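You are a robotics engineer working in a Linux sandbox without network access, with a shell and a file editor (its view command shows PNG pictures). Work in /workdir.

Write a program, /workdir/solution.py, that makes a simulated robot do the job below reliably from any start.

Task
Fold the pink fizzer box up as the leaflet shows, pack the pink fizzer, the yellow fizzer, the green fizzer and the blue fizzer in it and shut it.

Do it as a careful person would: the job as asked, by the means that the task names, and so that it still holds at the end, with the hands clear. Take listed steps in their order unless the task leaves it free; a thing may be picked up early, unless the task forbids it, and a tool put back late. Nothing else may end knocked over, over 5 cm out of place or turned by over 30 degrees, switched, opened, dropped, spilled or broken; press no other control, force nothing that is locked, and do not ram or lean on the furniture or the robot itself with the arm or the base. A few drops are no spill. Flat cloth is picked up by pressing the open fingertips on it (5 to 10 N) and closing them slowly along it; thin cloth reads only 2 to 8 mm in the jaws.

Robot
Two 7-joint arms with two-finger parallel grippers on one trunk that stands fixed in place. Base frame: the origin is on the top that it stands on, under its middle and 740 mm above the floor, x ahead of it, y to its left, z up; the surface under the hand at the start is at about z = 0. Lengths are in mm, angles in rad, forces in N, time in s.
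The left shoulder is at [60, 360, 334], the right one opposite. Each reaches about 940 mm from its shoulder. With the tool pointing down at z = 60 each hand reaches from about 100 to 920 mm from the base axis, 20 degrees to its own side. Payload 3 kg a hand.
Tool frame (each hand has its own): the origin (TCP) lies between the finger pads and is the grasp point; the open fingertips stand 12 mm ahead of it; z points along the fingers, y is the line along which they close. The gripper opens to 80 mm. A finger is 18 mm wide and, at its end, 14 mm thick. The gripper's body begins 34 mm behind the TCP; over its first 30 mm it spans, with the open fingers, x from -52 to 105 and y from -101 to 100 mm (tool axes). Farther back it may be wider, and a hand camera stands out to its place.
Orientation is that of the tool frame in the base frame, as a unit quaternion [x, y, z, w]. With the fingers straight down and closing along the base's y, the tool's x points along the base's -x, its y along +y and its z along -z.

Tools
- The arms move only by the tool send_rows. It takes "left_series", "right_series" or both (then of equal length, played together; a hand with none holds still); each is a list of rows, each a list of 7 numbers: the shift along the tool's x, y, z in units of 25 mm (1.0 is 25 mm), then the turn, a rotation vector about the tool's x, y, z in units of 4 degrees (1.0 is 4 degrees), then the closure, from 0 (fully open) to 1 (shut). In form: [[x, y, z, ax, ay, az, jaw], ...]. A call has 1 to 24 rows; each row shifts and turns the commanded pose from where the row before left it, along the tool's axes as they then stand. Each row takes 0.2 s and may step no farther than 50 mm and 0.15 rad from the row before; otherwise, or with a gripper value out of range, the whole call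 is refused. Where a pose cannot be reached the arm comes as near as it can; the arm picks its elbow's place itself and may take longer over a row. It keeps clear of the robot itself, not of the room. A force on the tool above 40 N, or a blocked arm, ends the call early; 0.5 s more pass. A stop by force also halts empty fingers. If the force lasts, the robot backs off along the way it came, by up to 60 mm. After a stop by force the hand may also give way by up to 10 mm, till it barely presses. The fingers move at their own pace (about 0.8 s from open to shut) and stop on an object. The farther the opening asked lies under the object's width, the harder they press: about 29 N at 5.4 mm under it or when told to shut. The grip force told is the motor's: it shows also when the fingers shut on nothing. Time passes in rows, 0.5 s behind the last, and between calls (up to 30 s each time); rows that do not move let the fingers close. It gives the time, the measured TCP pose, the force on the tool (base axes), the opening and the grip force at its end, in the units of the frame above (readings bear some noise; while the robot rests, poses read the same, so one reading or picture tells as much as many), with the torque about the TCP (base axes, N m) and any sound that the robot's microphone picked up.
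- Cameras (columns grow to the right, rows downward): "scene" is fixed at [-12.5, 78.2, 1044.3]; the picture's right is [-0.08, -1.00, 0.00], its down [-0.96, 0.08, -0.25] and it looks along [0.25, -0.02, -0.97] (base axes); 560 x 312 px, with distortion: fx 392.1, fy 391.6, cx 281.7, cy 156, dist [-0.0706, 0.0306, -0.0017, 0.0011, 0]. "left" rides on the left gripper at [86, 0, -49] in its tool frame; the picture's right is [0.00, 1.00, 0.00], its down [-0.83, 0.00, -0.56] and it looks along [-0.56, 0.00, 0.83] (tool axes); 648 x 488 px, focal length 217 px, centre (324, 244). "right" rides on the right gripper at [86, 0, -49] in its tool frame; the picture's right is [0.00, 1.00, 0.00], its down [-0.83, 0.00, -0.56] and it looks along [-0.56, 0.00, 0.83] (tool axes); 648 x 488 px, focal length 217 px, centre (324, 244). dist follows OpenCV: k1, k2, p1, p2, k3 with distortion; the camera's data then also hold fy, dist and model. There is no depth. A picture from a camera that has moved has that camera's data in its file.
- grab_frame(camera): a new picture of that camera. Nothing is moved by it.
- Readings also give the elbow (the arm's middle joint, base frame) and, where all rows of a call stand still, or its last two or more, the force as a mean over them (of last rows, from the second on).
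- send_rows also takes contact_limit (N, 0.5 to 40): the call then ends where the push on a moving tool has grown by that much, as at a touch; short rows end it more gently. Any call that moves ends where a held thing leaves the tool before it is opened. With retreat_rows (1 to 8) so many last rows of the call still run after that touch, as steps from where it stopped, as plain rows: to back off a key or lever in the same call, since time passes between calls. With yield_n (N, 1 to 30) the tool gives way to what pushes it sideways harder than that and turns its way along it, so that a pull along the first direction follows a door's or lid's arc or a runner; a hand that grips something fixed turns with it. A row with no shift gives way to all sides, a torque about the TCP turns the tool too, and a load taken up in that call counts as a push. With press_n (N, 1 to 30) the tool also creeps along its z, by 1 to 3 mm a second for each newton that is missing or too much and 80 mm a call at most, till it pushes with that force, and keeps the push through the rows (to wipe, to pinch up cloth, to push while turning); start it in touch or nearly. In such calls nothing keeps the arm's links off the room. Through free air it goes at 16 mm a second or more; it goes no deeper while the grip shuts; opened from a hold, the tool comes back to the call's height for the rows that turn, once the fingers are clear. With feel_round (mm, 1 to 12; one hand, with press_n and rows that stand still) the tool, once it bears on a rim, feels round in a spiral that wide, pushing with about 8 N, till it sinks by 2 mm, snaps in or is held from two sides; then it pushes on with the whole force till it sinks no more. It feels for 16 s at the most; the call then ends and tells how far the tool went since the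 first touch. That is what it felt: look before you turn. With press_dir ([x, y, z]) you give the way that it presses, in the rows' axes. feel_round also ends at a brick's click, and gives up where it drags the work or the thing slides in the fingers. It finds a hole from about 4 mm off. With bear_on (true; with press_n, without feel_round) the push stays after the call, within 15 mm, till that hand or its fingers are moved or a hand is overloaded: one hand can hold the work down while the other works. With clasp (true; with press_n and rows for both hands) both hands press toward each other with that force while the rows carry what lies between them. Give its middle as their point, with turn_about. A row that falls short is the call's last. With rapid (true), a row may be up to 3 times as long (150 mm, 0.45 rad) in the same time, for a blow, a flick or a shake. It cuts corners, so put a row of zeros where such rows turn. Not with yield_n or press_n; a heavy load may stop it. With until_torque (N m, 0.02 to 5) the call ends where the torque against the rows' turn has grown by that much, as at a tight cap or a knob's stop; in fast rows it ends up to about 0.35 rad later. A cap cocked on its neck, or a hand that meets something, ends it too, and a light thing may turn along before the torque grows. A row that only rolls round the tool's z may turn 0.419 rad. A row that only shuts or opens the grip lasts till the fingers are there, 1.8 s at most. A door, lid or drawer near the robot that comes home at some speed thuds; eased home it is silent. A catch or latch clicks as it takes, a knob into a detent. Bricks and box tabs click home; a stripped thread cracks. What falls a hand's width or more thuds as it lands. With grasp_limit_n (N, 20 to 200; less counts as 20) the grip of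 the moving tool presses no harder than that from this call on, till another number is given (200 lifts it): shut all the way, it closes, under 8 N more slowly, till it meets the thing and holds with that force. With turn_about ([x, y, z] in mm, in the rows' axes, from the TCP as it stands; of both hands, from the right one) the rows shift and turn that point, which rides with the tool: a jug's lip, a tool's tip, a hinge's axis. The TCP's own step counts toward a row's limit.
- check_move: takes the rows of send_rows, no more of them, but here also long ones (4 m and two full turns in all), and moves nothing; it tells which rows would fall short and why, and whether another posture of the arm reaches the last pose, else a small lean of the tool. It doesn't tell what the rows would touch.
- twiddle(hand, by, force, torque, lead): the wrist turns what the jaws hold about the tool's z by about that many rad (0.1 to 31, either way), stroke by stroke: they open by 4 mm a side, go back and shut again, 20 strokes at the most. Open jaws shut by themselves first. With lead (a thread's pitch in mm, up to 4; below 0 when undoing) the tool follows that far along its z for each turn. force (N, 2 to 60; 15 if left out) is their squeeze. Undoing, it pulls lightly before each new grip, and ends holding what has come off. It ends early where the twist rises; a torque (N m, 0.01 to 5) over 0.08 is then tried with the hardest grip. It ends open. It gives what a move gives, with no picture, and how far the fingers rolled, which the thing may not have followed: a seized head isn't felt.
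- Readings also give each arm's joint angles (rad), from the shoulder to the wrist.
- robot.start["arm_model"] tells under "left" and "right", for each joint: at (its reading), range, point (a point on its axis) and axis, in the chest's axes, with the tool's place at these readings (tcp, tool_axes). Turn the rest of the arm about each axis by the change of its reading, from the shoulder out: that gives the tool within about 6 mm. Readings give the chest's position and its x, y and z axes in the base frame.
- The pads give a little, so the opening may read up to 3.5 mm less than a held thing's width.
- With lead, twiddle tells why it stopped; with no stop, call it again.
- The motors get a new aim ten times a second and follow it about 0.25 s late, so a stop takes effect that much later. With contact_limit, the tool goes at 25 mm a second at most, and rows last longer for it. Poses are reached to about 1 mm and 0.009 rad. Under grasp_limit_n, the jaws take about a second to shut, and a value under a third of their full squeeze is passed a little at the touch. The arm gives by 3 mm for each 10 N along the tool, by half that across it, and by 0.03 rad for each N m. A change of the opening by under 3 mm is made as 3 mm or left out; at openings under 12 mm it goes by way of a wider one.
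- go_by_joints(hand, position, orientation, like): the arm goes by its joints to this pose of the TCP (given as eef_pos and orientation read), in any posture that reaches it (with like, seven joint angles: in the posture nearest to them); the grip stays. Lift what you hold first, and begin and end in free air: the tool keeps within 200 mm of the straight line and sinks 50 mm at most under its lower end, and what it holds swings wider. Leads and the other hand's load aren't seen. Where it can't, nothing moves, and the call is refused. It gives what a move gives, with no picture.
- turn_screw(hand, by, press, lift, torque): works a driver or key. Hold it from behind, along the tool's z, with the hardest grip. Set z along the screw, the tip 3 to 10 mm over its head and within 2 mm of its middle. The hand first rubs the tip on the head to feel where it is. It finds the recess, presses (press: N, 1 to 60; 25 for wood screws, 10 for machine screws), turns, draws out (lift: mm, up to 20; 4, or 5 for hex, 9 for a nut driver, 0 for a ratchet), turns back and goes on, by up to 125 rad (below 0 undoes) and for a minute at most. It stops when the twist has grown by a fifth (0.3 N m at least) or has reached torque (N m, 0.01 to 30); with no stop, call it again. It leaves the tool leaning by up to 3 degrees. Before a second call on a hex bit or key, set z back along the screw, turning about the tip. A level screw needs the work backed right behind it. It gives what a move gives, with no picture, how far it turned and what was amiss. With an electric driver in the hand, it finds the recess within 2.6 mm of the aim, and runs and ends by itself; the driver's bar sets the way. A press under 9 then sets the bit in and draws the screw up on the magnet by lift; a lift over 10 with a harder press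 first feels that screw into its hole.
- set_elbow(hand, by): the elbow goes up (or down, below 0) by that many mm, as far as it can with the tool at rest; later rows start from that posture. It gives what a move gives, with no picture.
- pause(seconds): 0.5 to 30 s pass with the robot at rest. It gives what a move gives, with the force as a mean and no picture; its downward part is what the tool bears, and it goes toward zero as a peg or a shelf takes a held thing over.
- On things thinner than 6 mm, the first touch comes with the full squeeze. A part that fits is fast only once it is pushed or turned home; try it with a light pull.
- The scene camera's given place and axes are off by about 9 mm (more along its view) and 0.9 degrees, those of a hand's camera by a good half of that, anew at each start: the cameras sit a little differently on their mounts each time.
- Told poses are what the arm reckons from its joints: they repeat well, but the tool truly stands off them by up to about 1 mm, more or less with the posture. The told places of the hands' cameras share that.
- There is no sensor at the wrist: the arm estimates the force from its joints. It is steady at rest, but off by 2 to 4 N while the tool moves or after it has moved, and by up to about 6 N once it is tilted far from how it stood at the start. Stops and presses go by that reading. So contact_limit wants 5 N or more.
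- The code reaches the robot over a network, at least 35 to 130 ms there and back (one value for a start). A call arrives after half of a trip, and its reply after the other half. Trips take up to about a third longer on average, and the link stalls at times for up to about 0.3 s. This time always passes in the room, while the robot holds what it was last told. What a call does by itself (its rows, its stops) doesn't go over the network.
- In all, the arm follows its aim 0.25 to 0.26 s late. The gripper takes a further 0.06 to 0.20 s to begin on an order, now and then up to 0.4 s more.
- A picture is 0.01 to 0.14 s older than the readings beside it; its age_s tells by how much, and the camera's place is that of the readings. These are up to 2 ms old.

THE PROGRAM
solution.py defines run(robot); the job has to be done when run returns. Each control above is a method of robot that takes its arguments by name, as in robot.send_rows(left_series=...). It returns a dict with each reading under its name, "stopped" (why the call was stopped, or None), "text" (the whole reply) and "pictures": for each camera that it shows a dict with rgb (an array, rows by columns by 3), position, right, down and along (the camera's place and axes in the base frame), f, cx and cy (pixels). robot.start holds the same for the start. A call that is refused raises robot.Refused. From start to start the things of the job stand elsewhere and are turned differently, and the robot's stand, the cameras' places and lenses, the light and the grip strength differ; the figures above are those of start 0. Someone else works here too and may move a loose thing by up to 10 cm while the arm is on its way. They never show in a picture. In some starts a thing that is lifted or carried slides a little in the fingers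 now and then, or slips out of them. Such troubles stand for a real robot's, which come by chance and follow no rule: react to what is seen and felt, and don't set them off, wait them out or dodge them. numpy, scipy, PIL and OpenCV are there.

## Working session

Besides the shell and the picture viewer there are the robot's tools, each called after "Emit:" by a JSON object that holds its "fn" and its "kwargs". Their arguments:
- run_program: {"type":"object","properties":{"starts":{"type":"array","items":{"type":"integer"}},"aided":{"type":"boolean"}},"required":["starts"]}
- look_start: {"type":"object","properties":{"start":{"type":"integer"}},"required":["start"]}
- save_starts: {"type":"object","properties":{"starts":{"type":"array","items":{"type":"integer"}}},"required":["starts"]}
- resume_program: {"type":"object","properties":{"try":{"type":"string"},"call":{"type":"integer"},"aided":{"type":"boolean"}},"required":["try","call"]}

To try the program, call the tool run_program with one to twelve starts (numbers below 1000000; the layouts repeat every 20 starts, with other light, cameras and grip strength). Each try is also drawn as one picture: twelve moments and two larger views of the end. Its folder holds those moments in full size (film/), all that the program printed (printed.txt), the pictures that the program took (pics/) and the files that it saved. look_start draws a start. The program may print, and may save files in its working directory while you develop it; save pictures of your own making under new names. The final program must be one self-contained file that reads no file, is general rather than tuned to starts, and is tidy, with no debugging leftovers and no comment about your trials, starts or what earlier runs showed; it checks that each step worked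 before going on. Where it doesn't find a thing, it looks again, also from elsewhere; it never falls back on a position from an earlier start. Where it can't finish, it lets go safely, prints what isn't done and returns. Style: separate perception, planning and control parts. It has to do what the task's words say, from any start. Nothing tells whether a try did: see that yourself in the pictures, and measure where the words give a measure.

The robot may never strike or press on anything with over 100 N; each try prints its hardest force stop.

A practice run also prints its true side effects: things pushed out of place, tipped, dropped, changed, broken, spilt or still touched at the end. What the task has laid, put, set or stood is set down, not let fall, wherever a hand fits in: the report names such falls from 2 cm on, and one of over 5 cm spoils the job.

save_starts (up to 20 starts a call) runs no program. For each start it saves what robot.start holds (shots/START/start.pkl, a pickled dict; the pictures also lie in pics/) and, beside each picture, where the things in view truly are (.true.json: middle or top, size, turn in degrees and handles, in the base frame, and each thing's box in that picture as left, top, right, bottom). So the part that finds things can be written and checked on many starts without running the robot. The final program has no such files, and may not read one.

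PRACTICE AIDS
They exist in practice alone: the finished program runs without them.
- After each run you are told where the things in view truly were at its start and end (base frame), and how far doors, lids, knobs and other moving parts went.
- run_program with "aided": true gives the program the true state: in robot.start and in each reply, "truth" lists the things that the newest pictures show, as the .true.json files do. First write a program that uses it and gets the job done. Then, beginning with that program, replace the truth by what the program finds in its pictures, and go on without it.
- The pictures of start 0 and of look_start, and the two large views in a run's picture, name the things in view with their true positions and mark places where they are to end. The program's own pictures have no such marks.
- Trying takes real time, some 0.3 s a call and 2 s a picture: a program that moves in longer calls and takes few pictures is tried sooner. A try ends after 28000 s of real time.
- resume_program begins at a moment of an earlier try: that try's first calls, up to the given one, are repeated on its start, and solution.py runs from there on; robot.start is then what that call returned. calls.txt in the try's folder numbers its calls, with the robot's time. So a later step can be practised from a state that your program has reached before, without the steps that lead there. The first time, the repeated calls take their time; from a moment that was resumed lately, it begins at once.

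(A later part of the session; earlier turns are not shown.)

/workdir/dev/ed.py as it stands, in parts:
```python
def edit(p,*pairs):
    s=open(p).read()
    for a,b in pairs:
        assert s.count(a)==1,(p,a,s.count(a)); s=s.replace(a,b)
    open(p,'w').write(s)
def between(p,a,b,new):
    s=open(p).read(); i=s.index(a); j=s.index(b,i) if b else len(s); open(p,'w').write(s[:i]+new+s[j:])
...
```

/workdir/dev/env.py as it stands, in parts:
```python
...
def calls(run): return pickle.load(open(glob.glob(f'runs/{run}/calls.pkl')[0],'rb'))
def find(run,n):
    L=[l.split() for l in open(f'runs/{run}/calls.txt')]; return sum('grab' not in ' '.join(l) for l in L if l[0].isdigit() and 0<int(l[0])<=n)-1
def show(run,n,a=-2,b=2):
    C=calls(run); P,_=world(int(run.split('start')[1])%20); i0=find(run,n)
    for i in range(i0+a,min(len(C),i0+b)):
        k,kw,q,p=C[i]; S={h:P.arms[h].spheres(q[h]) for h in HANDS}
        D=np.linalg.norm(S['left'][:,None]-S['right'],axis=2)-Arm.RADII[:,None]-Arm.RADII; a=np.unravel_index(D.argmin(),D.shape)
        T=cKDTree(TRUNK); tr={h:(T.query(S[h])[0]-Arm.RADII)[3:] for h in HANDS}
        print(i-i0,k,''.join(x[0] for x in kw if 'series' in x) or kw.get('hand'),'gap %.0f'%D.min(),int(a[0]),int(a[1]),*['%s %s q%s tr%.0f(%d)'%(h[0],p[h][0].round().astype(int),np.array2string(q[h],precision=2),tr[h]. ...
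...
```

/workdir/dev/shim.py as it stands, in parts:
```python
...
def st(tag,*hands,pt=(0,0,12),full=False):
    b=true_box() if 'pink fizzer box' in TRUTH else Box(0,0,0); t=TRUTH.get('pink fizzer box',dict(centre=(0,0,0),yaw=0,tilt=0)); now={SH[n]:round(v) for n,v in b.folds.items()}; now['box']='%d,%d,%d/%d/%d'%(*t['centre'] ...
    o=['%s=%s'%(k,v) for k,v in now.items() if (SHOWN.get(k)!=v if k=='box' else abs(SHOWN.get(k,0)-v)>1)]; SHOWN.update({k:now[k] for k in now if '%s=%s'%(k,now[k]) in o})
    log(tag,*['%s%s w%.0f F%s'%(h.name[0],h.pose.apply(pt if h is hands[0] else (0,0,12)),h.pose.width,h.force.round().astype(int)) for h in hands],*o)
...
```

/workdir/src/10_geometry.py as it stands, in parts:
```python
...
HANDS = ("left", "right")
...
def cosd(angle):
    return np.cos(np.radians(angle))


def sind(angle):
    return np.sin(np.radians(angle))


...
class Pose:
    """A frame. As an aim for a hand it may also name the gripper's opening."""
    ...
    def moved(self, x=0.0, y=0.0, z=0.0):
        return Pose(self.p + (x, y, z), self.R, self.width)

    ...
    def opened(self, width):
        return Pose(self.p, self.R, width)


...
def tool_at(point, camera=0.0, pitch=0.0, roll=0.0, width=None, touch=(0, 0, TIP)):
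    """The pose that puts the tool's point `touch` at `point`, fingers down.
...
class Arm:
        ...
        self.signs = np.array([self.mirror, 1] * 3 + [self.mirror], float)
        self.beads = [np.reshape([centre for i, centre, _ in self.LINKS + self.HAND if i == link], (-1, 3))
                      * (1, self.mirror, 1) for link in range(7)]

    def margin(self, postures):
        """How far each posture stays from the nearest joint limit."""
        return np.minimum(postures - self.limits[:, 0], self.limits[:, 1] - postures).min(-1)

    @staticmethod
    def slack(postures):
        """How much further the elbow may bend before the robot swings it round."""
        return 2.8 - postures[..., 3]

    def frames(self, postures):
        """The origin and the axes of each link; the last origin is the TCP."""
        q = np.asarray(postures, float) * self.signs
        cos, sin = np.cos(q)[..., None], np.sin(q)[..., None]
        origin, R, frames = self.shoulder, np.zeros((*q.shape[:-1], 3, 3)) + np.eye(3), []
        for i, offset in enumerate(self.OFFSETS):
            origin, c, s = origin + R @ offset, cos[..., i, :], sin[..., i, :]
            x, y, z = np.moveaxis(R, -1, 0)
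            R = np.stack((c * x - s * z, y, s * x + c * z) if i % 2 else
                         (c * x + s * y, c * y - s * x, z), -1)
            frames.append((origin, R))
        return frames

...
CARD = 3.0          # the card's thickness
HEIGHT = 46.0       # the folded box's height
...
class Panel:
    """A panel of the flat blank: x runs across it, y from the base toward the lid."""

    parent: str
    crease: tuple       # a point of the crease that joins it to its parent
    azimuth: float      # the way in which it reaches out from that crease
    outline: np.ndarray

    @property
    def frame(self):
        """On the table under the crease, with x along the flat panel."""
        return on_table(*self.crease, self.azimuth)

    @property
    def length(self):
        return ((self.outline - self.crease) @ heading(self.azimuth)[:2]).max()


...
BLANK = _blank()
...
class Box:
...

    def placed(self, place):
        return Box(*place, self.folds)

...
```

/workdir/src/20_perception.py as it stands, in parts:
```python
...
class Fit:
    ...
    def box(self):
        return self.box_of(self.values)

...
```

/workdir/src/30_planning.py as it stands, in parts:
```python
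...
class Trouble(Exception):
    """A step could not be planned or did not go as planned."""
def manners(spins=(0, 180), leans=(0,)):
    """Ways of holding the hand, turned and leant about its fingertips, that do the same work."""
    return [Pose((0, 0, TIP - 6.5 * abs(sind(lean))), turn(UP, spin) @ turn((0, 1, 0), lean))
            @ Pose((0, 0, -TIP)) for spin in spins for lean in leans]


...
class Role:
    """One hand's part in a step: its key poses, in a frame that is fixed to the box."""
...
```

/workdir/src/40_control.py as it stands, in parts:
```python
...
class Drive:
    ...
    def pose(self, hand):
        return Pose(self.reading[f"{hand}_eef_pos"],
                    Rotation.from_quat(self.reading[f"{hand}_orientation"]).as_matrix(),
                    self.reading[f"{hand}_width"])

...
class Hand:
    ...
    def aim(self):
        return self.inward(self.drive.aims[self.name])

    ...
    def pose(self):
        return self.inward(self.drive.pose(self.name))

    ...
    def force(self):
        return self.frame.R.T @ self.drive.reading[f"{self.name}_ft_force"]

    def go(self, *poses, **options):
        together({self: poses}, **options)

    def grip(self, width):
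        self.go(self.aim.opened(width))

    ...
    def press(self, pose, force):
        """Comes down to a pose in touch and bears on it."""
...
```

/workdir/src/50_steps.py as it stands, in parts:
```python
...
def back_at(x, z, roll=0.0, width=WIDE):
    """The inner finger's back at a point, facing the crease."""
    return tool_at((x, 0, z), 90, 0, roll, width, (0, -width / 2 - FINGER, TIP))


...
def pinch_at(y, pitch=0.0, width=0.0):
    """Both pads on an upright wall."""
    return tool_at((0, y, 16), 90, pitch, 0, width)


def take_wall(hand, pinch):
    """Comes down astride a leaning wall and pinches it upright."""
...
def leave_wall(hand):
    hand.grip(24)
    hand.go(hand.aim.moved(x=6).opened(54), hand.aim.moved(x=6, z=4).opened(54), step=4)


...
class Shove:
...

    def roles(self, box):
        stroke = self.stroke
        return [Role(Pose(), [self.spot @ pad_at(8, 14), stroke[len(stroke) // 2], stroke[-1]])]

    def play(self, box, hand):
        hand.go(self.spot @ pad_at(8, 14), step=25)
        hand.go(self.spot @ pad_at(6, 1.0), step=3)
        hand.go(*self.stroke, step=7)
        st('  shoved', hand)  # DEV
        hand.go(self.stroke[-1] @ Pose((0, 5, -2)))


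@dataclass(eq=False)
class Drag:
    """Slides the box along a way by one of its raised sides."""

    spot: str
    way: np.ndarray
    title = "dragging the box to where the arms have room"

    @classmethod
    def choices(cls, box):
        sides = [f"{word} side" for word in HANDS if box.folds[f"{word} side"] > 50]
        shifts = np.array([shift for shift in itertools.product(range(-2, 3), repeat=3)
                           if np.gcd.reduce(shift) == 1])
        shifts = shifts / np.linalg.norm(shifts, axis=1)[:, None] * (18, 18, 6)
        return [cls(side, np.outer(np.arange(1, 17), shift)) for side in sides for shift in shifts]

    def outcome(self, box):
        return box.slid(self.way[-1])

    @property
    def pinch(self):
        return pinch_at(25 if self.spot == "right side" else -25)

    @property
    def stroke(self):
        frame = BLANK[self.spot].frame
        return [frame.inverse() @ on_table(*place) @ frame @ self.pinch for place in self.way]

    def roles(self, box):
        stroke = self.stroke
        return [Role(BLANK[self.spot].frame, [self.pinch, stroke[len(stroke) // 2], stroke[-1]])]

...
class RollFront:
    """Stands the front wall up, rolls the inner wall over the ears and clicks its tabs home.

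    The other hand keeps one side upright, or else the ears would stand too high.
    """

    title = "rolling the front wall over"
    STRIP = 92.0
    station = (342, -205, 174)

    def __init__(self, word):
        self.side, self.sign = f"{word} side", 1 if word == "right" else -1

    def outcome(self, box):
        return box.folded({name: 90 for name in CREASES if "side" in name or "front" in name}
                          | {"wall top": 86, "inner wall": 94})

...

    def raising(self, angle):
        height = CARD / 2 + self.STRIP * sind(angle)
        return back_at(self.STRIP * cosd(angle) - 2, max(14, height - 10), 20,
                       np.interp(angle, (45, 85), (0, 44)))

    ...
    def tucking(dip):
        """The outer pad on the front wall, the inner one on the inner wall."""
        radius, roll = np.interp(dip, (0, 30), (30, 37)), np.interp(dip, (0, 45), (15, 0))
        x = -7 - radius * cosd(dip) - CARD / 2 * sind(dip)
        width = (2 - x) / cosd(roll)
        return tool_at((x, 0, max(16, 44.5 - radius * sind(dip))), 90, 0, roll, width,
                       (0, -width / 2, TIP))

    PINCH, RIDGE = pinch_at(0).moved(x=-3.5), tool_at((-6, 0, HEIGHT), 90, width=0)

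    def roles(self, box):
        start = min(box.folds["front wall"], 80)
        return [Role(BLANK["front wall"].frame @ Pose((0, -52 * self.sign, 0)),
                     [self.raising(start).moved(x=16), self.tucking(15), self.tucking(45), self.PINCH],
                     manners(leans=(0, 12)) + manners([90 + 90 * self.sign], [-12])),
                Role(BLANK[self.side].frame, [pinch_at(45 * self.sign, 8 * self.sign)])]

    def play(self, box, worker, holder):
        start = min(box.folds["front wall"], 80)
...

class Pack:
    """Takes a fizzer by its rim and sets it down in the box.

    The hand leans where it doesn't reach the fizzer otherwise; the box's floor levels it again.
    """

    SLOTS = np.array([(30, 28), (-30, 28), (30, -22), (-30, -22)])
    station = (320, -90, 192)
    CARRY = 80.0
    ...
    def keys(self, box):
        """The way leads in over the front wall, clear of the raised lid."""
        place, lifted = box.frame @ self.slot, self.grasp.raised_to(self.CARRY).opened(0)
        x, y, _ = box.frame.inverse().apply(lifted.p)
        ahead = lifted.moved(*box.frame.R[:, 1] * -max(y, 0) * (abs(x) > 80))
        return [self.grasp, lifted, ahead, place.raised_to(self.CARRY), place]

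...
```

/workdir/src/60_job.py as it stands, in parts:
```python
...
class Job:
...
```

```bash
cd /workdir && for s in 23 24 26; do echo "### $s"; grep -E "rolling|tipped|tucked|rubbed|pressed" -A0 runs/104_start$s/log.txt | grep -v "^--" | cut -c1-190; grep -o "err \[.*\]" runs/104_start$s/log.txt | python3 -c "
import sys,numpy as np
a=np.array([[float(v) for v in l[5:-2].split()] for l in sys.stdin]); print(a.mean(0).round(2),a.std(0).round(2),abs(a).max(0))"; done; cat dev/env.py
```

```text
### 23
== rolling the front wall over  la rc
  tipped l[-3.7 -0.  36.3] w45 F[ 0  1 10] r[  0.3 -44.9  16.2] w3 F[ 0  0 -1] fw=89 wt=86 iw=11 Rs=90 RFe=106 LFe=90 box=345,-185,2/-179/0
  tucked l[-4.2 -0.8 18.5] w11 F[-1  1  3] wt=71 iw=104 Rs=88 RFe=90 Ls=88 box=346,-184,2/-179/0
  rubbed l[-4.  -1.1 15.9] w9 F[ 5  3 23] wt=80 iw=100 box=346,-185,2/-179/0
  pressed l[-7.2 -0.2 46.4] w0 F[ 1  2 18] fw=91 wt=82 iw=97
[-0.98  0.06 -0.03] [0.42 0.62 0.24] [1.8 1.2 0.5]
### 24
== rolling the front wall over  la rc
  tipped l[-4.2 -0.2 36.4] w45 F[0 0 6] r[ -0.  -45.6  15.6] w3 F[ 1 -1  0] fw=90 wt=76 iw=23 Rs=87 RFe=96 LFe=90 box=339,-192,2/177/0
  tucked l[-5.3 -0.1 18.8] w12 F[ 2 -1  2] wt=72 iw=100 RFe=90 Ls=88 box=339,-192,2/176/0
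  rubbed l[-4.9 -0.6 16.9] w12 F[ 9  6 28] wt=69 iw=105 box=339,-192,1/176/0
  pressed l[-8.4  0.2 45.7] w0 F[ 3  3 17] fw=53 wt=51 iw=73 Rs=90 Ls=90 box=339,-192,2/175/0
== rolling the front wall over  la rc
  tipped l[-17.4  -0.5  39.5] w40 F[4 1 1] r[  0.  -45.6  16.1] w3 F[ 3 -2  1] fw=82 wt=54 iw=60 Rs=85 RFe=88 box=339,-202,2/176/0
  tucked l[-4.4 -0.5 15.9] w9 F[ 1 -1  1] fw=90 wt=72 iw=108 Rs=88 RFe=90 box=340,-200,2/175/0
  rubbed l[-5.2 -0.9 13.1] w9 F[ 4  1 18] wt=80 iw=100 box=340,-201,2/175/0
  pressed l[-7.9 -0.5 46.3] w0 F[ 5  2 16] wt=82 iw=96 box=340,-201,2/176/0
[-0.4   0.37  0.01] [0.41 0.58 0.37] [1.1 1.4 0.6]
### 26
== rolling the front wall over  la rc
  tipped l[-4.4 -0.4 36.8] w44 F[-1  0  6] r[ -0.4 -45.2  15.6] w3 F[ 1 -1  1] fw=91 wt=85 iw=11 Rs=90 RFe=106 LFe=90 box=334,-193,2/-178/0
  tucked l[-4.2 -0.4 17.5] w9 F[1 0 0] wt=70 iw=110 Rs=88 RFe=90 Ls=88 box=334,-194,2/-178/0
  rubbed l[-4.5 -0.4 16.3] w9 F[ 2  1 11] wt=80 iw=100
  pressed l[-7.   0.  46.3] w0 F[ 7  4 16] wt=84 iw=95 box=334,-195,2/-178/0
[-0.14 -0.95 -0.2 ] [0.6  0.6  0.29] [1.4 2.  0.7]
import glob,sys,os,pickle
os.environ['OPENBLAS_NUM_THREADS']='1'
os.chdir('/workdir'); sys.path.insert(0,'dev')
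exec(compile(''.join(open(f).read() for f in sorted(glob.glob('src/[1-6]*.py')))+open('dev/shim.py').read().replace("open('log.txt','w')","sys.stdout").replace("'shots.pkl'","os.devnull").replace("'looks.pkl'","os.devnull"),'solution.py','exec'))
from lay import layout
def start(s): return pickle.load(open(f'shots/{s}/start.pkl','rb'))
def world(s):
    T=layout(s); P=Planner(start(s)); P.set_obstacles(true_obstacles(T)); t=T['pink fizzer box']
    return P,Box(*t['centre'][:2],t['yaw'])
class W:
    def __init__(s,st,f={}): s.st,s.f=st if isinstance(st,list) else [st],f
    def ok(s,P,b):
        b=b.folded(s.f); return any(P.cast(b.frame,t.roles(b),SP[0]) for t in s.st)
def fmap(P,b,steps,fds,xs=range(480,239,-30),ys=range(90,-241,-30)):
    from multiprocessing import Pool
    global _cell
    FL=Floor(P.obstacles.data,b)
    def _cell(a):
        c=replace(b,x=a[0],y=a[2],yaw=a[1]+90)
        return '.' if FL.room[FL.cells(c.place)]<15 else '%x'%sum(2**i for i,s in enumerate(steps) if s.ok(P,c))
    with Pool(2) as p:
        for x in xs: print(x,*[''.join(p.map(_cell,[(x,fd,y) for y in ys])) for fd in fds])
def desc(c):
    return '--' if not c else '%s%s,%s/%d'%(c[0].hand[0],mn(c[0].manner),mn(c[1].manner),arm_gaps(c[0].spheres[2:],c[1].spheres[2:]).min())
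def explain(P,b,roles): return [[len(P.courses(h,[b.frame@r.frame@k for k in r.keys],r.manners)) for h in HANDS] for r in roles]
SP=[2]
def why(P,hand,keys,manner):
    arm=P.arms[hand]; out=[]
    for k in [entry_over(hand,keys[0])]+keys:
        q=arm.postures(held(k,manner),90); n0=len(q)
        q=q[(abs(q[:,0]-.8)<1.7)&(abs(q[:,2])<1.3)&(abs(q[:,4])<1.75)]
        if not len(q): out.append('%d/0'%n0); continue
        m=arm.margin(q); r=P.clearance(arm.spheres(q)); i=np.argmax(np.minimum(m*100,r)); 
        j=np.argmin(np.minimum(q[i]-arm.limits[:,0],arm.limits[:,1]-q[i]))
        out.append('%d/%d m%.2f(j%d) r%.0f'%(n0,len(q),m[i],j+1,min(r[i],99)))
    return out
class FakeDrive:
    reading={'time_s':0}
    def picture(s,c): return {}
def eyes_of(s):
    TRUTH.clear(); TRUTH.update(layout(s)); e=TrueEyes({}); e.look(FakeDrive()); return e
READY={n:90. for n in CREASES}|{'back wall':40,'lid':10,'lid flap':60}
def calls(run): return pickle.load(open(glob.glob(f'runs/{run}/calls.pkl')[0],'rb'))
def find(run,n):
    L=[l.split() for l in open(f'runs/{run}/calls.txt')]; return sum('grab' not in ' '.join(l) for l in L if l[0].isdigit() and 0<int(l[0])<=n)-1
def show(run,n,a=-2,b=2):
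    C=calls(run); P,_=world(int(run.split('start')[1])%20); i0=find(run,n)
    for i in range(i0+a,min(len(C),i0+b)):
        k,kw,q,p=C[i]; S={h:P.arms[h].spheres(q[h]) for h in HANDS}
        D=np.linalg.norm(S['left'][:,None]-S['right'],axis=2)-Arm.RADII[:,None]-Arm.RADII; a=np.unravel_index(D.argmin(),D.shape)
        T=cKDTree(TRUNK); tr={h:(T.query(S[h])[0]-Arm.RADII)[3:] for h in HANDS}
        print(i-i0,k,''.join(x[0] for x in kw if 'series' in x) or kw.get('hand'),'gap %.0f'%D.min(),int(a[0]),int(a[1]),*['%s %s q%s tr%.0f(%d)'%(h[0],p[h][0].round().astype(int),np.array2string(q[h],precision=2),tr[h].min(),tr[h].argmin()+3) for h in HANDS])
def shots(run):
    f=open(f'runs/{run}/shots.pkl','rb'); out=[]
    while True:
        try: out.append(pickle.load(f))
        except EOFError: return out
def boxof(T):
    TRUTH.clear(); TRUTH.update(T); return true_box()
def rgb(s): return cv2.imdecode(s['pic']['rgb'],1)
def sheet(ims,cols,w,labels=None,out='w/a.png'):
    ims=[cv2.resize(np.ascontiguousarray(m if m.ndim==3 else np.dstack([m]*3)),(w,int(m.shape[0]*w/m.shape[1])),interpolation=cv2.INTER_AREA if w<m.shape[1] else cv2.INTER_CUBIC) for m in ims]
    for m,l in zip(ims,labels or []): cv2.putText(m,str(l),(4,14),0,0.45,(255,255,0),1)
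    ims+=[0*ims[0]]*(-len(ims)%cols)
    cv2.imwrite(out,np.vstack([np.hstack(ims[i:i+cols]) for i in range(0,len(ims),cols)])[...,::-1])
def proj(pic,P):
    d=np.asarray(P,float)-pic['position']; z=d@pic['along']; return np.stack([d@pic['right'],d@pic['down']],-1)/z[...,None]*pic['f']+(pic['cx'],pic['cy'])
def crop(s,im=None,size=500,m=12):
    p=proj(s['pic'],boxof(s['truth']).edge_points(20)).clip(0,(648,488)); c=(p.min(0)+p.max(0))/2; h=np.ptp(p,axis=0).max()/2+m
    k=size/2/h; M=np.array([[k,0,size/2-k*c[0]],[0,k,size/2-k*c[1]]])
    return cv2.warpAffine(rgb(s) if im is None else im,M,(size,size),flags=cv2.INTER_CUBIC),M
def exact(T):
    "the true box, its place refined from the panels' rounded middles"
    b=boxof(T); 
    if max(map(abs,b.folds.values()))>1: return b
    mid={'lid':(0,186),'lid flap':(0,272.7),'front wall':(0,-95.5),'back wall':(0,95.5),'left side':(-103.2,0),'right side':(103.2,0),'wall top':(0,-120.5)}
    P=[((0,0),T['pink fizzer box']['centre'][:2])]+[(m,T['pink fizzer box '+n]['centre'][:2]) for n,m in mid.items() if 'pink fizzer box '+n in T]
    f=lambda v:np.concatenate([on_table(*v).apply((*m,0))[:2]-c for m,c in P])
    return b.placed(least_squares(f,b.place,loss='cauchy').x)
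def view(s,M=None): return View(s['hand'],{**s['pic'],'rgb':rgb(s)},M[s['hand']] if M else Pose())
```

```bash
cd /workdir && cat > dev/t.py <<'E'
from env import *
for r,n in (('104_start26',586),('104_start28',246),('104_start28',392),('104_start28',29),('104_start28',127),('104_start26',68)):
    print(r,n); show(r,n,-2,2)
E
python3 dev/t.py; sed -n '/n=593/,$p' runs/104_start26/log.txt | cut -c1-160; grep -n -B3 "n=246" runs/104_start28/log.txt | cut -c1-150;  grep -n -B3 "n=29 " runs/104_start28/log.txt | cut -c1-150; grep -E "^(24[4-8]|58[4-8]) " runs/104_start28/calls.txt runs/104_start26/calls.txt | cut -c1-200
```

```text
104_start26 586
-2 other left gap 74 21 18 l [350 127 262] q[ 0.76 -0.34 -0.01  2.6  -0.22  1.07 -0.69] tr142(3) r [ 430 -128  250] q[ 0.3  -0.23  0.27  2.54  0.08  0.82 -1.2 ] tr147(3)
-1 rows r gap 104 41 18 l [350 127 262] q[ 0.76 -0.34 -0.01  2.6  -0.22  1.07 -0.69] tr142(3) r [ 431 -102   90] q[ 0.32  0.22  0.26  2.55 -0.16  0.38 -0.99] tr147(3)
0 rows r gap 126 40 18 l [350 128 262] q[ 0.76 -0.34 -0.01  2.6  -0.22  1.07 -0.69] tr142(3) r [ 437 -102   32] q[ 0.38  0.41  0.17  2.5  -0.26  0.25 -0.92] tr139(3)
1 rows lr gap 125 40 18 l [350 128 262] q[ 0.76 -0.34 -0.01  2.6  -0.22  1.07 -0.69] tr142(3) r [ 437 -102   32] q[ 0.38  0.41  0.17  2.5  -0.27  0.25 -0.92] tr139(3)
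104_start28 246
-2 rows r gap 103 40 42 l [329  34  90] q[ 2.28 -1.21 -1.84  2.64 -1.78  0.81  0.44] tr91(3) r [ 400 -194   28] q[-0.01  0.34  0.41  2.76  0.13  0.04  1.63] tr142(3)
-1 rows rl gap 101 40 42 l [329  34  27] q[ 2.38 -1.28 -2.02  2.56 -1.97  0.77  0.5 ] tr86(3) r [ 400 -194   56] q[-0.14  0.24  0.54  2.79  0.14  0.12  1.64] tr147(3)
0 rows l gap 101 40 42 l [330  32  15] q[ 2.4  -1.3  -2.05  2.54 -2.    0.77  0.52] tr84(3) r [ 400 -194   56] q[-0.14  0.24  0.54  2.79  0.14  0.12  1.64] tr147(3)
1 rows lr gap 101 40 42 l [330  32  15] q[ 2.4  -1.3  -2.05  2.54 -2.    0.77  0.52] tr84(3) r [ 400 -194   56] q[-0.14  0.24  0.54  2.79  0.14  0.12  1.64] tr147(3)
104_start28 392
-2 rows r gap 104 40 42 l [386 -21  90] q[ 0.12  0.39  0.69  2.53  0.24  0.07 -1.09] tr140(3) r [ 408 -258   28] q[-0.2   0.33  0.43  2.81  0.17  0.01  1.65] tr131(19)
-1 rows rl gap 100 40 42 l [387 -20  27] q[ 0.24  0.58  0.55  2.48  0.18 -0.07 -1.1 ] tr130(3) r [ 408 -258   56] q[-0.32  0.21  0.56  2.83  0.22  0.1   1.62] tr137(19)
0 rows l gap 96 40 42 l [385 -30  15] q[ 0.3   0.62  0.51  2.44  0.18 -0.08 -1.09] tr128(3) r [ 408 -258   56] q[-0.32  0.21  0.56  2.83  0.22  0.1   1.62] tr137(19)
1 rows lr gap 95 40 42 l [385 -30  15] q[ 0.3   0.62  0.51  2.44  0.18 -0.08 -1.09] tr128(3) r [ 408 -258   56] q[-0.32  0.21  0.56  2.83  0.22  0.1   1.62] tr137(19)
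104_start28 29
-2 rows r gap 37 33 39 l [ 184 -111   13] q[ 1.56  0.52 -0.18  2.38  0.41  0.28 -0.35] tr54(18) r [422 -56  15] q[ 0.92  0.48 -0.16  2.42  0.34  0.26 -1.35] tr135(3)
-1 rows r gap 36 33 39 l [ 182 -111   13] q[ 1.56  0.51 -0.18  2.38  0.41  0.28 -0.35] tr55(18) r [420 -57  15] q[ 0.92  0.48 -0.16  2.43  0.34  0.25 -1.35] tr136(3)
0 rows r gap 13 25 17 l [ 182 -111   13] q[ 1.56  0.51 -0.18  2.38  0.41  0.28 -0.35] tr55(18) r [414 -59  25] q[ 1.07  0.47 -0.24  2.53  0.5   0.02 -1.41] tr136(3)
1 rows r gap 9 22 17 l [ 182 -111   13] q[ 1.56  0.51 -0.18  2.38  0.41  0.28 -0.35] tr55(18) r [407 -60  23] q[ 1.08  0.46 -0.23  2.54  0.5   0.02 -1.41] tr136(3)
104_start28 127
-2 rows lr gap 55 21 0 l [ 246 -199   75] q[ 1.12  0.64  0.2   1.82 -0.39  0.99 -3.17] tr45(25) r [ 507 -204   74] q[ 0.9   0.35 -0.5   2.47  0.44  0.38 -1.52] tr142(3)
-1 rows lr gap 45 21 12 l [ 246 -200  250] q[ 1.06  0.37  0.29  1.76 -0.3   1.31 -3.27] tr96(26) r [ 542 -203  251] q[ 0.99 -0.03 -0.67  2.33 -0.03  0.82 -1.2 ] tr154(3)
0 other right gap 45 21 12 l [ 246 -200  250] q[ 1.06  0.37  0.29  1.76 -0.3   1.31 -3.27] tr96(26) r [ 542 -203  251] q[ 0.99 -0.03 -0.67  2.33 -0.03  0.82 -1.2 ] tr154(3)
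1 other left gap 141 21 18 l [350 127 261] q[ 0.75 -0.34  0.01  2.6  -0.21  1.07 -0.69] tr142(3) r [ 542 -203  250] q[ 0.99 -0.03 -0.67  2.33 -0.03  0.82 -1.2 ] tr154(3)
104_start26 68
-2 rows lr gap 74 21 0 l [ 149 -194   74] q[ 1.67  0.48 -0.25  2.16  0.27  0.52 -0.31] tr45(32) r [ 428 -183   76] q[ 1.32  0.29 -0.79  2.61  0.57  0.47 -1.59] tr144(3)
-1 rows lr gap 48 21 15 l [ 150 -194  250] q[ 1.69  0.14 -0.29  2.12  0.07  0.89 -0.18] tr81(14) r [ 429 -183  250] q[ 1.33 -0.41 -0.89  2.56 -0.34  0.96 -0.9 ] tr139(3)
0 other right gap 48 21 15 l [ 150 -194  250] q[ 1.69  0.14 -0.29  2.12  0.07  0.89 -0.18] tr81(14) r [ 429 -183  250] q[ 1.33 -0.41 -0.89  2.56 -0.34  0.96 -0.9 ] tr139(3)
1 other left gap 149 21 18 l [350 127 261] q[ 0.72 -0.34  0.03  2.6  -0.2   1.07 -0.71] tr142(3) r [ 429 -183  251] q[ 1.33 -0.41 -0.89  2.56 -0.34  0.96 -0.91] tr139(3)
seen n=593 0.98 (347,-88,187) | err [ 1.  -1.5 -0.4] iw-5 bw+6 lid-7
   slide 70 2 to [309.2 -93.5 200.3] in 1 tested 1
== dragging the box to where the arms have room [38.2  0.  12.7] rc la
   gap 104 l m0.44 room inf r m0.48 room 33
   stayed [-2.1  5.5 -0.4] 0.64
  dragged r[-33.   -6.6  20. ] w2 F[ 1 -4 12] bw=33 box=311,-93,1/-160/0
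seen n=608 0.97 (311,-94,200) bw=38 | err [ 0.1 -1.   0. ] iw-5
== shutting the lid  rc la
   gap 283 l m0.64 room 44 r m0.52 room 36
   stayed [ 0.7 -0.1 -0. ] 0.94
  held l[-10.2 -98.9  49.8] w79 F[ 1 -3 14] box=311,-93,2/-160/0
  over r[-24.6   0.1  82.2] w80 F[0 1 3] l[-10.1 -98.8  49.8] w79 F[ 1 -3 14] bw=91 lid=48 box=310,-93,2/-160/0
  cupped r[-33.5  -0.2  55.1] w79 F[1 2 2] l[ 45.  -98.9 100.5] w80 F[ 0 -1 -3] lid=66 box=309,-91,2/-159/0
  flap r[-36.4   0.1  54.3] w80 F[5 0 0] l[ -5.8 -99.2  61.1] w80 F[ 5 -2  0] lid=72 fl=108 box=310,-93,2/-159/0
  flap r[-38.4   0.2  52.8] w80 F[3 0 4] l[ -7.8 -99.   54.2] w80 F[ 4 -2 -2] fl=116 box=309,-92,2/-159/0
  flap r[-39.8   1.1  50.4] w79 F[3 1 5] l[ -6.4 -99.2  50.8] w79 F[ 4 -1 -1] lid=77 fl=119 box=310,-91,2/-159/0
  in r[-37.5  -0.   48. ] w80 F[-1  0  1] l[ 17.  -99.4  52.2] w80 F[-1 -2 -2] bw=86 lid=84 fl=91 RBe=89 box=309,-91,2/-159/0
  gape5 r[-40.2  -0.   44.7] w80 F[6 0 2] l[ 10.4 -98.6  25.3] w80 F[ 6 -2 -2] fw=91 bw=91 fl=95 box=309,-93,2/-160/0
  gape0 r[-40.4   0.3  41.1] w80 F[4 0 4] l[ 10.5 -98.6  25.3] w80 F[ 6 -2 -2] lid=90 fl=91 box=310,-93,2/-160/0
  gape-4 r[-40.5   0.6  40.1] w80 F[ 7 -2  6] l[ 10.4 -98.6  25.3] w80 F[ 6 -2 -3] lid=92 fl=88
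  free r[-30.2  -0.6  58.7] w80 F[-1  1  0] l[ 27.2 -99.1  33.2] w80 F[-1 -1 -2] fw=89 bw=87 fl=86 box=309,-92,2/-160/0
seen n=637 0.97 (308,-93,200) bw=87 lid=93 fl=86 | err [-0.2 -1.2  0.1] iw-5
77-== raising the front wall  la ra
78-   gap 94 l m0.40 room 85 r m0.24 room inf
79-   stayed [-0.3 -0.1 -0.1] 0.97
80:   HALT n=246 stopped in row 5 (left hand): the force on the tool passed its limit at 40 N (the readings
3-   gap 67 l m0.60 room 59 r m0.65 room 28
4-   stayed [-0.9 -0.5 -0.1] 0.98
5-  push -26 -1.3 r[28.2 -0.1  2.6] w80 F[27  0  1] Ls=3 box=339,-77,2/-167/0
6:   HALT n=29 stopped in row 14 (left hand): the arm was blocked (hand on something outside); the comman
runs/104_start28/calls.txt:244 508.1 s send_rows
runs/104_start28/calls.txt:245 509.7 s send_rows
runs/104_start28/calls.txt:246 511.0 s send_rows
runs/104_start28/calls.txt:247 512.2 s send_rows
runs/104_start28/calls.txt:248 514.3 s send_rows
runs/104_start26/calls.txt:244 505.1 s send_rows
runs/104_start26/calls.txt:245 506.1 s send_rows
runs/104_start26/calls.txt:246 506.8 s send_rows
runs/104_start26/calls.txt:247 508.1 s send_rows
runs/104_start26/calls.txt:248 509.2 s send_rows
runs/104_start26/calls.txt:584 1158.5 s grab_frame
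runs/104_start26/calls.txt:585 1160.2 s send_rows
runs/104_start26/calls.txt:586 1161.0 s send_rows
runs/104_start26/calls.txt:587 1162.0 s send_rows
runs/104_start26/calls.txt:588 1163.9 s send_rows
```

```bash
cd /workdir && for s in 23 24 26; do echo "### $s"; grep -E "folding|push|  up|prised|  fold" runs/104_start$s/log.txt | cut -c1-110; done; cat > dev/t.py <<'E'
from env import *
show('104_start26',92,-10,1)
C=calls('104_start26'); i0=find('104_start26',92)
for i in range(i0-10,i0+1):
    k,kw,q,p=C[i]
    for h in HANDS:
        if h+'_series' in kw: print(i-i0,h,len(kw[h+'_series']),np.sum(kw[h+'_series'],0)[:6]*[25,25,25,4,4,4])
E
python3 dev/t.py | cut -c1-150
```

```text
### 23
== folding the left side up  rc lc
  push -26 -1.4 r[27.7 -0.5  2.8] w80 F[28 -1  0] Ls=2 box=308,-71,2/-164/0
  up r[21.7  0.1 22.4] w80 F[23 -2  6] Ls=30 box=307,-71,2/-164/0
  up r[21.   0.1 23.7] w80 F[22 -1  7] Ls=32
  prised Ls=12 box=321,-68,2/-165/0
  fold r[22.6 -0.  24.2] w41 F[ 9 -1  0] l[88.9  0.1  0.8] w48 F[ 9 -1  6] Ls=44 box=315,-71,2/-164/0
== folding the right side up  lc rc
  push -38 2.0 l[17.8  1.6  1.4] w80 F[27 -1  6] Ls=28 box=366,-185,2/-179/0
  up l[13.9  0.9 17.1] w80 F[21  0  4] Rs=22 Ls=30 box=367,-185,2/-179/0
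  up l[13.8  0.9 17.4] w80 F[20  1  4]
  prised Rs=7 Ls=18 box=348,-187,2/-178/0
  fold l[-24.2   2.2  17.9] w40 F[2 1 7] r[89.5  0.3  1. ] w49 F[ 7 -1  1] Rs=135 box=352,-186,2/-178/0
== folding the left side up  rc la
  fold r[-26.2   0.7  24.4] w40 F[ 0 -1  7] l[12.8  0.1  4.3] w60 F[ 3  0 -1] Rs=80 Ls=140 LFe=-8 LBe=-8 box=3
== folding the left lid wing up  rc lc
  push -25 -0.1 r[19.9  0.8  2.5] w80 F[27 -1  1] Lw=3 box=326,-5,2/-179/0
  up r[14.2  0.7 19.7] w80 F[19 -2  5] Lw=32 box=325,-5,2/-179/0
  up r[ 4.8 -0.7 16.8] w80 F[4 0 1] Lw=13 box=330,-1,2/-177/0
  prised box=331,-1,2/-176/0
  fold r[16.   0.5 21.4] w41 F[ 8 -1 -2] l[96.1  0.5  1.2] w78 F[11 -2  6] Lw=47 box=322,-1,2/-176/0
== folding the right lid wing up  lc rc
  push -37 2.1 l[10.2  0.9  1. ] w80 F[25 -2  5] Lw=34 box=351,-1,2/-177/0
  up l[ 7.  0. 12.] w80 F[21 -2  3] Rw=19 Lw=36 box=353,0,2/-177/0
  up l[ 6.9  0.2 12.1] w80 F[21 -2  3]
  prised Rw=8 Lw=21 box=334,-1,2/-177/0
  fold l[-18.8   2.1   8.8] w40 F[ 3  2 10] r[96.3  0.3  1.8] w79 F[7 0 2] Rw=144 box=340,1,2/-177/0
== folding the left lid wing up  rc- la
  fold r[-23.8   0.3  12.9] w40 F[1 1 3] l[12.6  0.3  4.4] w60 F[3 0 3] Rw=95 Lw=157 box=335,2,2/-178/0
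== folding the lid flap up  ra la
  push -21 1.0 r[23.   0.3  1.2] w80 F[29  0  5] box=366,-44,2/-169/0
  up r[19.1 -0.2 17.1] w80 F[23  0  6] fl=28
  up r[15.7 -0.5 22.9] w80 F[20 -1  9] fl=39
  prised fl=17 box=368,-54,2/-169/0
  fold r[-9.9  0.3 28.8] w40 F[4 1 0] l[13.   0.1  5. ] w60 F[4 1 2] fl=108 box=368,-52,2/-169/0
### 24
== folding the right side up  lc rc
  push -26 2.3 l[27.1  0.5  0.8] w80 F[25 -1  8] box=345,-118,2/158/0
  up l[23.   0.5 19.4] w80 F[22 -1  4] Rs=26
  up l[18.7  0.2 26.6] w80 F[21 -4  9] Rs=37
  prised Rs=12 box=332,-114,2/159/0
  fold l[20.2  0.4 25.1] w41 F[7 0 1] r[89.4 -0.5  1.3] w49 F[9 0 0] Rs=48 box=338,-117,2/159/0
== folding the left side up  ra lc
  push -34 1.0 r[20.1 -1.6  1.5] w80 F[27 -1  4] Rs=25 box=328,-116,2/168/0
  up r[14.7 -1.9 20.7] w80 F[23 -1  5] Ls=28
  up r[10.  -1.9 27.4] w80 F[19 -2  9] Ls=39
  prised Rs=21 Ls=16 box=343,-121,2/167/0
  fold r[-29.    0.2  23.5] w40 F[2 0 5] l[88.7  0.7  3.7] w49 F[ 3 -1  0] Ls=134 box=340,-122,2/167/0
== folding the right side up  lc+ ra
  fold l[-28.    1.5  25.3] w40 F[ 3 -1  8] r[13.5 -0.1  4.8] w60 F[ 4  0 -1] Rs=141 RFe=-9 RBe=-10 Ls=80 box=
== folding the left lid wing up  rc lc
  push -22 0.6 r[21.5 -0.8  1.5] w80 F[26  0  5] Lw=2 box=344,-3,2/175/0
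  up r[17.3 -1.  17.2] w80 F[22  1  6] Lw=29 box=343,-3,2/175/0
  up r[13.5 -0.9 23. ] w80 F[18 -1  8] Lw=40
  prised Lw=17 box=350,-1,2/177/0
  fold r[15.  -0.5 19.8] w41 F[8 0 2] l[96.   0.6  1. ] w78 F[10 -3  4] Lw=48 box=344,0,2/176/0
== folding the right lid wing up  lc rc
  push -36 1.8 l[11.6  1.5  1. ] w80 F[26  0  6] Lw=32 box=370,-2,2/176/0
  up l[ 8.9  1.2 11.5] w80 F[21 -2  2] Rw=19 Lw=34 box=371,-2,2/176/0
  up l[ 8.9  1.3 11.6] w80 F[21 -2  2]
  prised Rw=7 Lw=21 box=355,0,2/176/0
== folding the right lid wing up  lc rc
  push -37 1.7 l[10.9  2.   1.3] w80 F[26 -5  7] Lw=33 box=375,-2,2/177/0
  up l[ 7.3  1.3 12.7] w80 F[22 -2  4] Rw=28 box=377,-2,2/176/0
  up l[ 7.2  1.4 13. ] w80 F[21 -3  4]
  prised Rw=13 Lw=21 box=360,0,2/176/0
  fold l[-20.4   1.6   8.9] w40 F[2 0 8] r[96.4  0.2  4.3] w79 F[7 1 1] Rw=148 Lw=24 box=366,1,2/176/0
== folding the left lid wing up  rc- la
  fold r[-23.7  -1.3  13.3] w40 F[3 1 6] l[14.5  1.3  6.3] w60 F[4 0 2] Rw=117 Lw=149 box=356,1,2/175/0
== folding the lid flap up  ra la
  push -20 0.9 r[23.8  0.3  1.2] w80 F[28  1  3] box=353,-39,2/-167/0
  up r[18.9  0.2 19.1] w80 F[22  0  8] fl=32 box=353,-38,2/-167/0
  up r[15.8  0.2 23.7] w80 F[18  0 10] fl=41 box=353,-39,2/-167/0
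  prised fl=18 box=355,-48,2/-167/0
  fold r[-8.5  0.  29.5] w40 F[3 1 0] l[13.1  0.1  4.5] w60 F[ 5  0 -1] fl=106 box=355,-47,2/-167/0
### 26
== folding the left side up  rc lc
  push -25 -1.0 r[27.9  0.3  2.4] w80 F[28 -2  5] Ls=2 box=315,-186,2/-177/0
  up r[21.7  0.8 23.5] w80 F[20 -1  6] Ls=32
  up r[11.5  0.7 22.5] w80 F[0 0 0] Ls=13 box=327,-188,2/-179/0
  prised box=328,-188,2/-179/0
  fold r[20.5  0.3 27.5] w41 F[ 7 -1  0] l[88.7  0.7  0.8] w48 F[ 8 -3  4] Ls=48 box=322,-188,2/-178/1
== folding the right side up  lc rc
  push -39 1.3 l[17.7  1.1  1.2] w80 F[27 -1  4] Ls=31 box=350,-189,2/-179/0
  up l[13.8  0.5 15.9] w80 F[24 -1  1] Rs=21 Ls=33 box=351,-188,2/-179/0
  up l[13.8  0.6 16. ] w80 F[24 -1  1]
  prised Rs=6 Ls=21 box=329,-190,2/-178/0
== folding the right side up  la rc
  fold l[-28.8   1.1  22.9] w40 F[ 1 -2  3] r[88.9  0.6  2.8] w49 F[4 0 1] Rs=134 box=339,-192,2/-178/0
== folding the left side up  rc la
  fold r[-26.9   0.9  24.3] w40 F[3 1 8] l[12.9  0.6  4.6] w60 F[ 2 -1 -4] Rs=79 Ls=141 LFe=-9 LBe=-10 box=332
== folding the left lid wing up  rc lc
  push -26 -0.2 r[18.9  0.4  2.5] w80 F[28  0  2] Lw=3 box=314,2,2/-179/0
  up r[13.7  0.6 19.9] w80 F[20  1  6] Lw=33
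  up r[ 3.  -1.5 15.6] w79 F[ 6  0 -2] Lw=11 box=319,5,2/-177/0
  prised box=320,4,2/-176/0
  fold r[15.1  0.7 21.6] w41 F[10 -1  0] l[97.2  0.4  1. ] w78 F[12 -3  4] Lw=45 box=311,5,2/-176/0
== folding the right lid wing up  lc rc
  push -35 -0.6 l[12.7  1.7  0.6] w80 F[26 -3  5] Lw=30 box=336,5,2/-176/0
  up l[ 9.7  1.  10.9] w80 F[23 -1  3] Rw=18 Lw=32 box=338,6,2/-176/0
  up l[ 9.6  1.  11.1] w80 F[23 -1  4]
  prised Rw=4 Lw=20 box=329,9,2/-179/0
  fold l[-16.8   2.2   8.8] w41 F[ 7 -2  7] r[96.9  0.3  4.3] w79 F[8 1 2] Rw=129 Lw=23 box=334,9,2/-178/0
== folding the left lid wing up  rc- la
  fold r[-23.4   0.2  13.2] w40 F[3 0 5] l[12.1  1.3  4.2] w60 F[ 3 -1 -1] Rw=78 Lw=158 box=327,10,4/-179/2
== folding the right lid wing up  la- ra
  fold l[-25.5   1.2  13.2] w40 F[ 0 -1  2] r[12.1 -0.1  4.4] w60 F[3 1 1] Rw=158 Lw=94 box=331,9,2/-179/0
== folding the lid flap up  ra la
  push -20 1.6 r[23.6  0.1  1.1] w80 F[28  1  3] box=361,-37,2/-169/0
  up r[18.5  0.1 17.9] w80 F[22  0  5] fl=30 box=361,-36,2/-169/0
  up r[15.3  0.  23. ] w80 F[19 -1  9] fl=40
  prised fl=17 box=363,-46,2/-169/0
  fold r[-9.3  0.1 28.4] w41 F[4 1 0] l[12.9 -0.2  4.7] w60 F[ 4 -1 -2] fl=107 box=363,-44,2/-169/0
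-10 rows l gap 35 33 39 l [ 256 -190   14] q[ 1.1   0.66  0.12  2.05 -0.23  0.43 -0.15] tr88(39) r [ 498 -185   17] q[ 0.83  0.51 -0.34  2.42  0.62  0
-9 rows l gap 32 33 39 l [ 260 -191   14] q[ 1.09  0.67  0.12  2.04 -0.23  0.44 -0.16] tr92(39) r [ 500 -185   18] q[ 0.83  0.51 -0.34  2.42  0.62  0.
-8 rows l gap 29 33 39 l [ 264 -191   14] q[ 1.08  0.67  0.12  2.03 -0.23  0.45 -0.17] tr94(39) r [ 501 -185   20] q[ 0.83  0.51 -0.35  2.41  0.61  0.
-7 rows l gap 29 33 39 l [ 265 -191   14] q[ 1.08  0.67  0.12  2.03 -0.23  0.45 -0.18] tr95(39) r [ 502 -185   21] q[ 0.83  0.51 -0.35  2.41  0.61  0.
-6 rows l gap 13 33 39 l [ 271 -190   22] q[ 0.91  0.68  0.27  1.99 -0.09  0.55 -0.35] tr105(32) r [ 503 -185   21] q[ 0.83  0.5  -0.35  2.41  0.61  0
-5 rows l gap 14 33 39 l [ 271 -190   22] q[ 0.91  0.68  0.27  1.99 -0.09  0.55 -0.35] tr105(32) r [ 503 -185   22] q[ 0.83  0.5  -0.35  2.41  0.61  0
-4 rows r gap 12 33 39 l [ 271 -190   23] q[ 0.91  0.68  0.27  1.99 -0.09  0.55 -0.35] tr105(32) r [ 502 -185   24] q[ 0.81  0.49 -0.33  2.42  0.56  0
-3 rows l gap 36 25 19 l [ 235 -190   32] q[ 0.96  0.63  0.28  2.06 -0.1   0.51 -0.28] tr82(32) r [ 494 -185   17] q[ 0.8   0.5  -0.31  2.44  0.58  0.
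-2 rows r gap 34 25 19 l [ 235 -190   32] q[ 0.96  0.63  0.28  2.06 -0.1   0.51 -0.28] tr82(32) r [ 494 -185   14] q[ 0.79  0.51 -0.3   2.43  0.58  0.
-1 rows l gap 83 10 9 l [ 205 -191   16] q[ 1.27  0.63  0.04  2.11 -0.34  0.4   0.05] tr64(39) r [ 494 -185   15] q[ 0.79  0.5  -0.3   2.43  0.58  0.2
0 rows l gap 80 25 19 l [ 209 -192   15] q[ 1.24  0.63  0.06  2.1  -0.33  0.41  0.02] tr66(32) r [ 494 -185   14] q[ 0.79  0.5  -0.3   2.43  0.58  0.2
-10 left 6 [0.  8.  0.2 0.  0.  0. ]
-9 left 6 [-0.   8.   0.1  0.   0.   0. ]
-8 left 4 [ 0.   6.  -0.4  0.   0.   0. ]
-7 left 2 [0.  2.8 0.  0.  0.  0. ]
-6 left 14 [ -0.    5.  -12.   10.8   0.   -0. ]
-5 left 4 [-0.   2.  -5.5  0.4  0.   0. ]
-4 right 2 [ 0.  -0.1 -3.   0.   0.   0. ]
-3 left 12 [  0.  -47.9  -2.9   0.    0.    0. ]
-2 right 10 [-0.   0.1  3.   0.   0.   0. ]
-1 left 13 [  0.  -28.   26.1 -14.4  -0.   -0. ]
0 left 24 [ -0.   73.5 -13.8 -15.   -0.   -0. ]
```

```bash
cd /workdir && cat dev/ed.py && python3 - <<'E'
exec(open('dev/ed.py').read())
between(S,"    def raising(self, angle):","    @staticmethod\n    def tucking",'''    @staticmethod
    def pushing(wall, curl):
        """A finger's back on the inner wall, which curls further once the front wall is upright."""
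        wall, slope = min(wall, 90), wall + curl
        radius, behind = np.interp(slope, (110, 165), (49.5, 45)), max(slope, 80)
        x = 43 * cosd(wall) + radius * cosd(slope) - 9 * cosd(behind)
        z = 43 * sind(wall) + radius * sind(slope) - 9 * sind(behind) + CARD / 2
        return back_at(x, max(14, z), 20, np.interp(wall, (45, 85), (0, 44)))

''')
between(S,"    def roles(self, box):\n        start = min(box.folds[\"front wall\"], 80)","class Pack:",'''    def roles(self, box):
        start = self.pushing(min(box.folds["front wall"], 80), box.curl)
        return [Role(BLANK["front wall"].frame @ Pose((0, -52 * self.sign, 0)),
                     [start.moved(x=16), self.tucking(15), self.tucking(45), self.PINCH],
                     manners(leans=(0, 12)) + manners([90 + 90 * self.sign], [-12])),
                Role(BLANK[self.side].frame, [pinch_at(45 * self.sign, 8 * self.sign)])]

    def play(self, box, worker, holder):
        wall, curl = min(box.folds["front wall"], 80), box.curl
        take_wall(holder, self.roles(box)[1].keys[0])
        if curl < 95:
            start = self.pushing(wall, curl)
            worker.go(start.moved(x=16, z=10), start.moved(x=12), step=12)
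            worker.go(*[self.pushing(angle, 1.2 * curl) for angle in np.linspace(wall, 180 - 1.2 * curl, 36)])
        else:
            worker.go(self.tucking(0).moved(x=8 + 43 * cosd(wall), z=2), self.tucking(0), step=5)
        st('  tipped', worker, holder)  # DEV
        worker.drive.heard = ""
        for dip in range(15, 91, 15):
            with suppress(Halted):
                worker.go(self.tucking(dip - 7), self.tucking(dip), step=3, despite=["left the tool"])
            st('  dip', worker)  # DEV
        for _ in range(3):
            self.latch(worker)
            if "click" in worker.drive.heard:
                break
        leave_wall(holder)
        worker.grip(30)
        if "click" not in worker.drive.heard:
            worker.go(self.tucking(30).moved(x=25), step=5)
            raise Trouble("the tabs did not click home")
        worker.go(self.RIDGE.moved(z=14).opened(30))
        worker.grip(0)
        worker.press(self.RIDGE, 20)
        st('  pressed', worker)  # DEV

    def latch(self, hand):
        """Rocking outward eases the tabs along the floor to their slots; then the pads rub them down."""
        for _ in range(3):
            with suppress(Halted):
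                hand.go(self.PINCH, self.PINCH, despite=["left the tool"])
                st('  tucked', hand)  # DEV
                if hand.pose.width < 10:
                    break
                hand.go(*self.ROCKING, despite=["left the tool"])
                st('  rocked', hand)  # DEV
        hand.grip(6.5)
        for _ in range(5):
            if "click" not in hand.drive.heard and hand.force[2] < 26:
                hand.go(hand.aim.moved(z=-3), step=1)
        st('  rubbed', hand)  # DEV
        hand.go(hand.pose.opened(6.5))


''')
edit(S,('''    PINCH, RIDGE = pinch_at(0).moved(x=-3.5), tool_at((-6, 0, HEIGHT), 90, width=0)
''','''    PINCH, RIDGE = pinch_at(0).moved(x=-3.5), tool_at((-6, 0, HEIGHT), 90, width=0)
    ROCKING = [tool_at((-3.5 + 0.26 * roll, 0, 16 + 0.3 * roll), 90, 0, roll, 0) for roll in (3, 6, 9, 12, 12)]
'''),('''    STRIP = 92.0
''',''))
edit(G,('''    def placed(self, place):''','''    @property
    def curl(self):
        """How far the strip beyond the front wall is bent on the whole."""
        return self.folds["wall top"] + 0.86 * self.folds["inner wall"]

    def placed(self, place):'''))
E
cat > dev/e1.py <<'E'
_att=Job.attempt
def att(j,s):
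    _att(j,s)
    if isinstance(s,RollFront): raise KeyError
Job.attempt=att
E
sh dev/rs e1 104_start28 290
```

```text
def edit(p,*pairs):
    s=open(p).read()
    for a,b in pairs:
        assert s.count(a)==1,(p,a,s.count(a)); s=s.replace(a,b)
    open(p,'w').write(s)
def between(p,a,b,new):
    s=open(p).read(); i=s.index(a); j=s.index(b,i) if b else len(s); open(p,'w').write(s[:i]+new+s[j:])
G,V,P,C,S,J=['src/'+n+'.py' for n in '10_geometry 20_perception 30_planning 40_control 50_steps 60_job'.split()]
```

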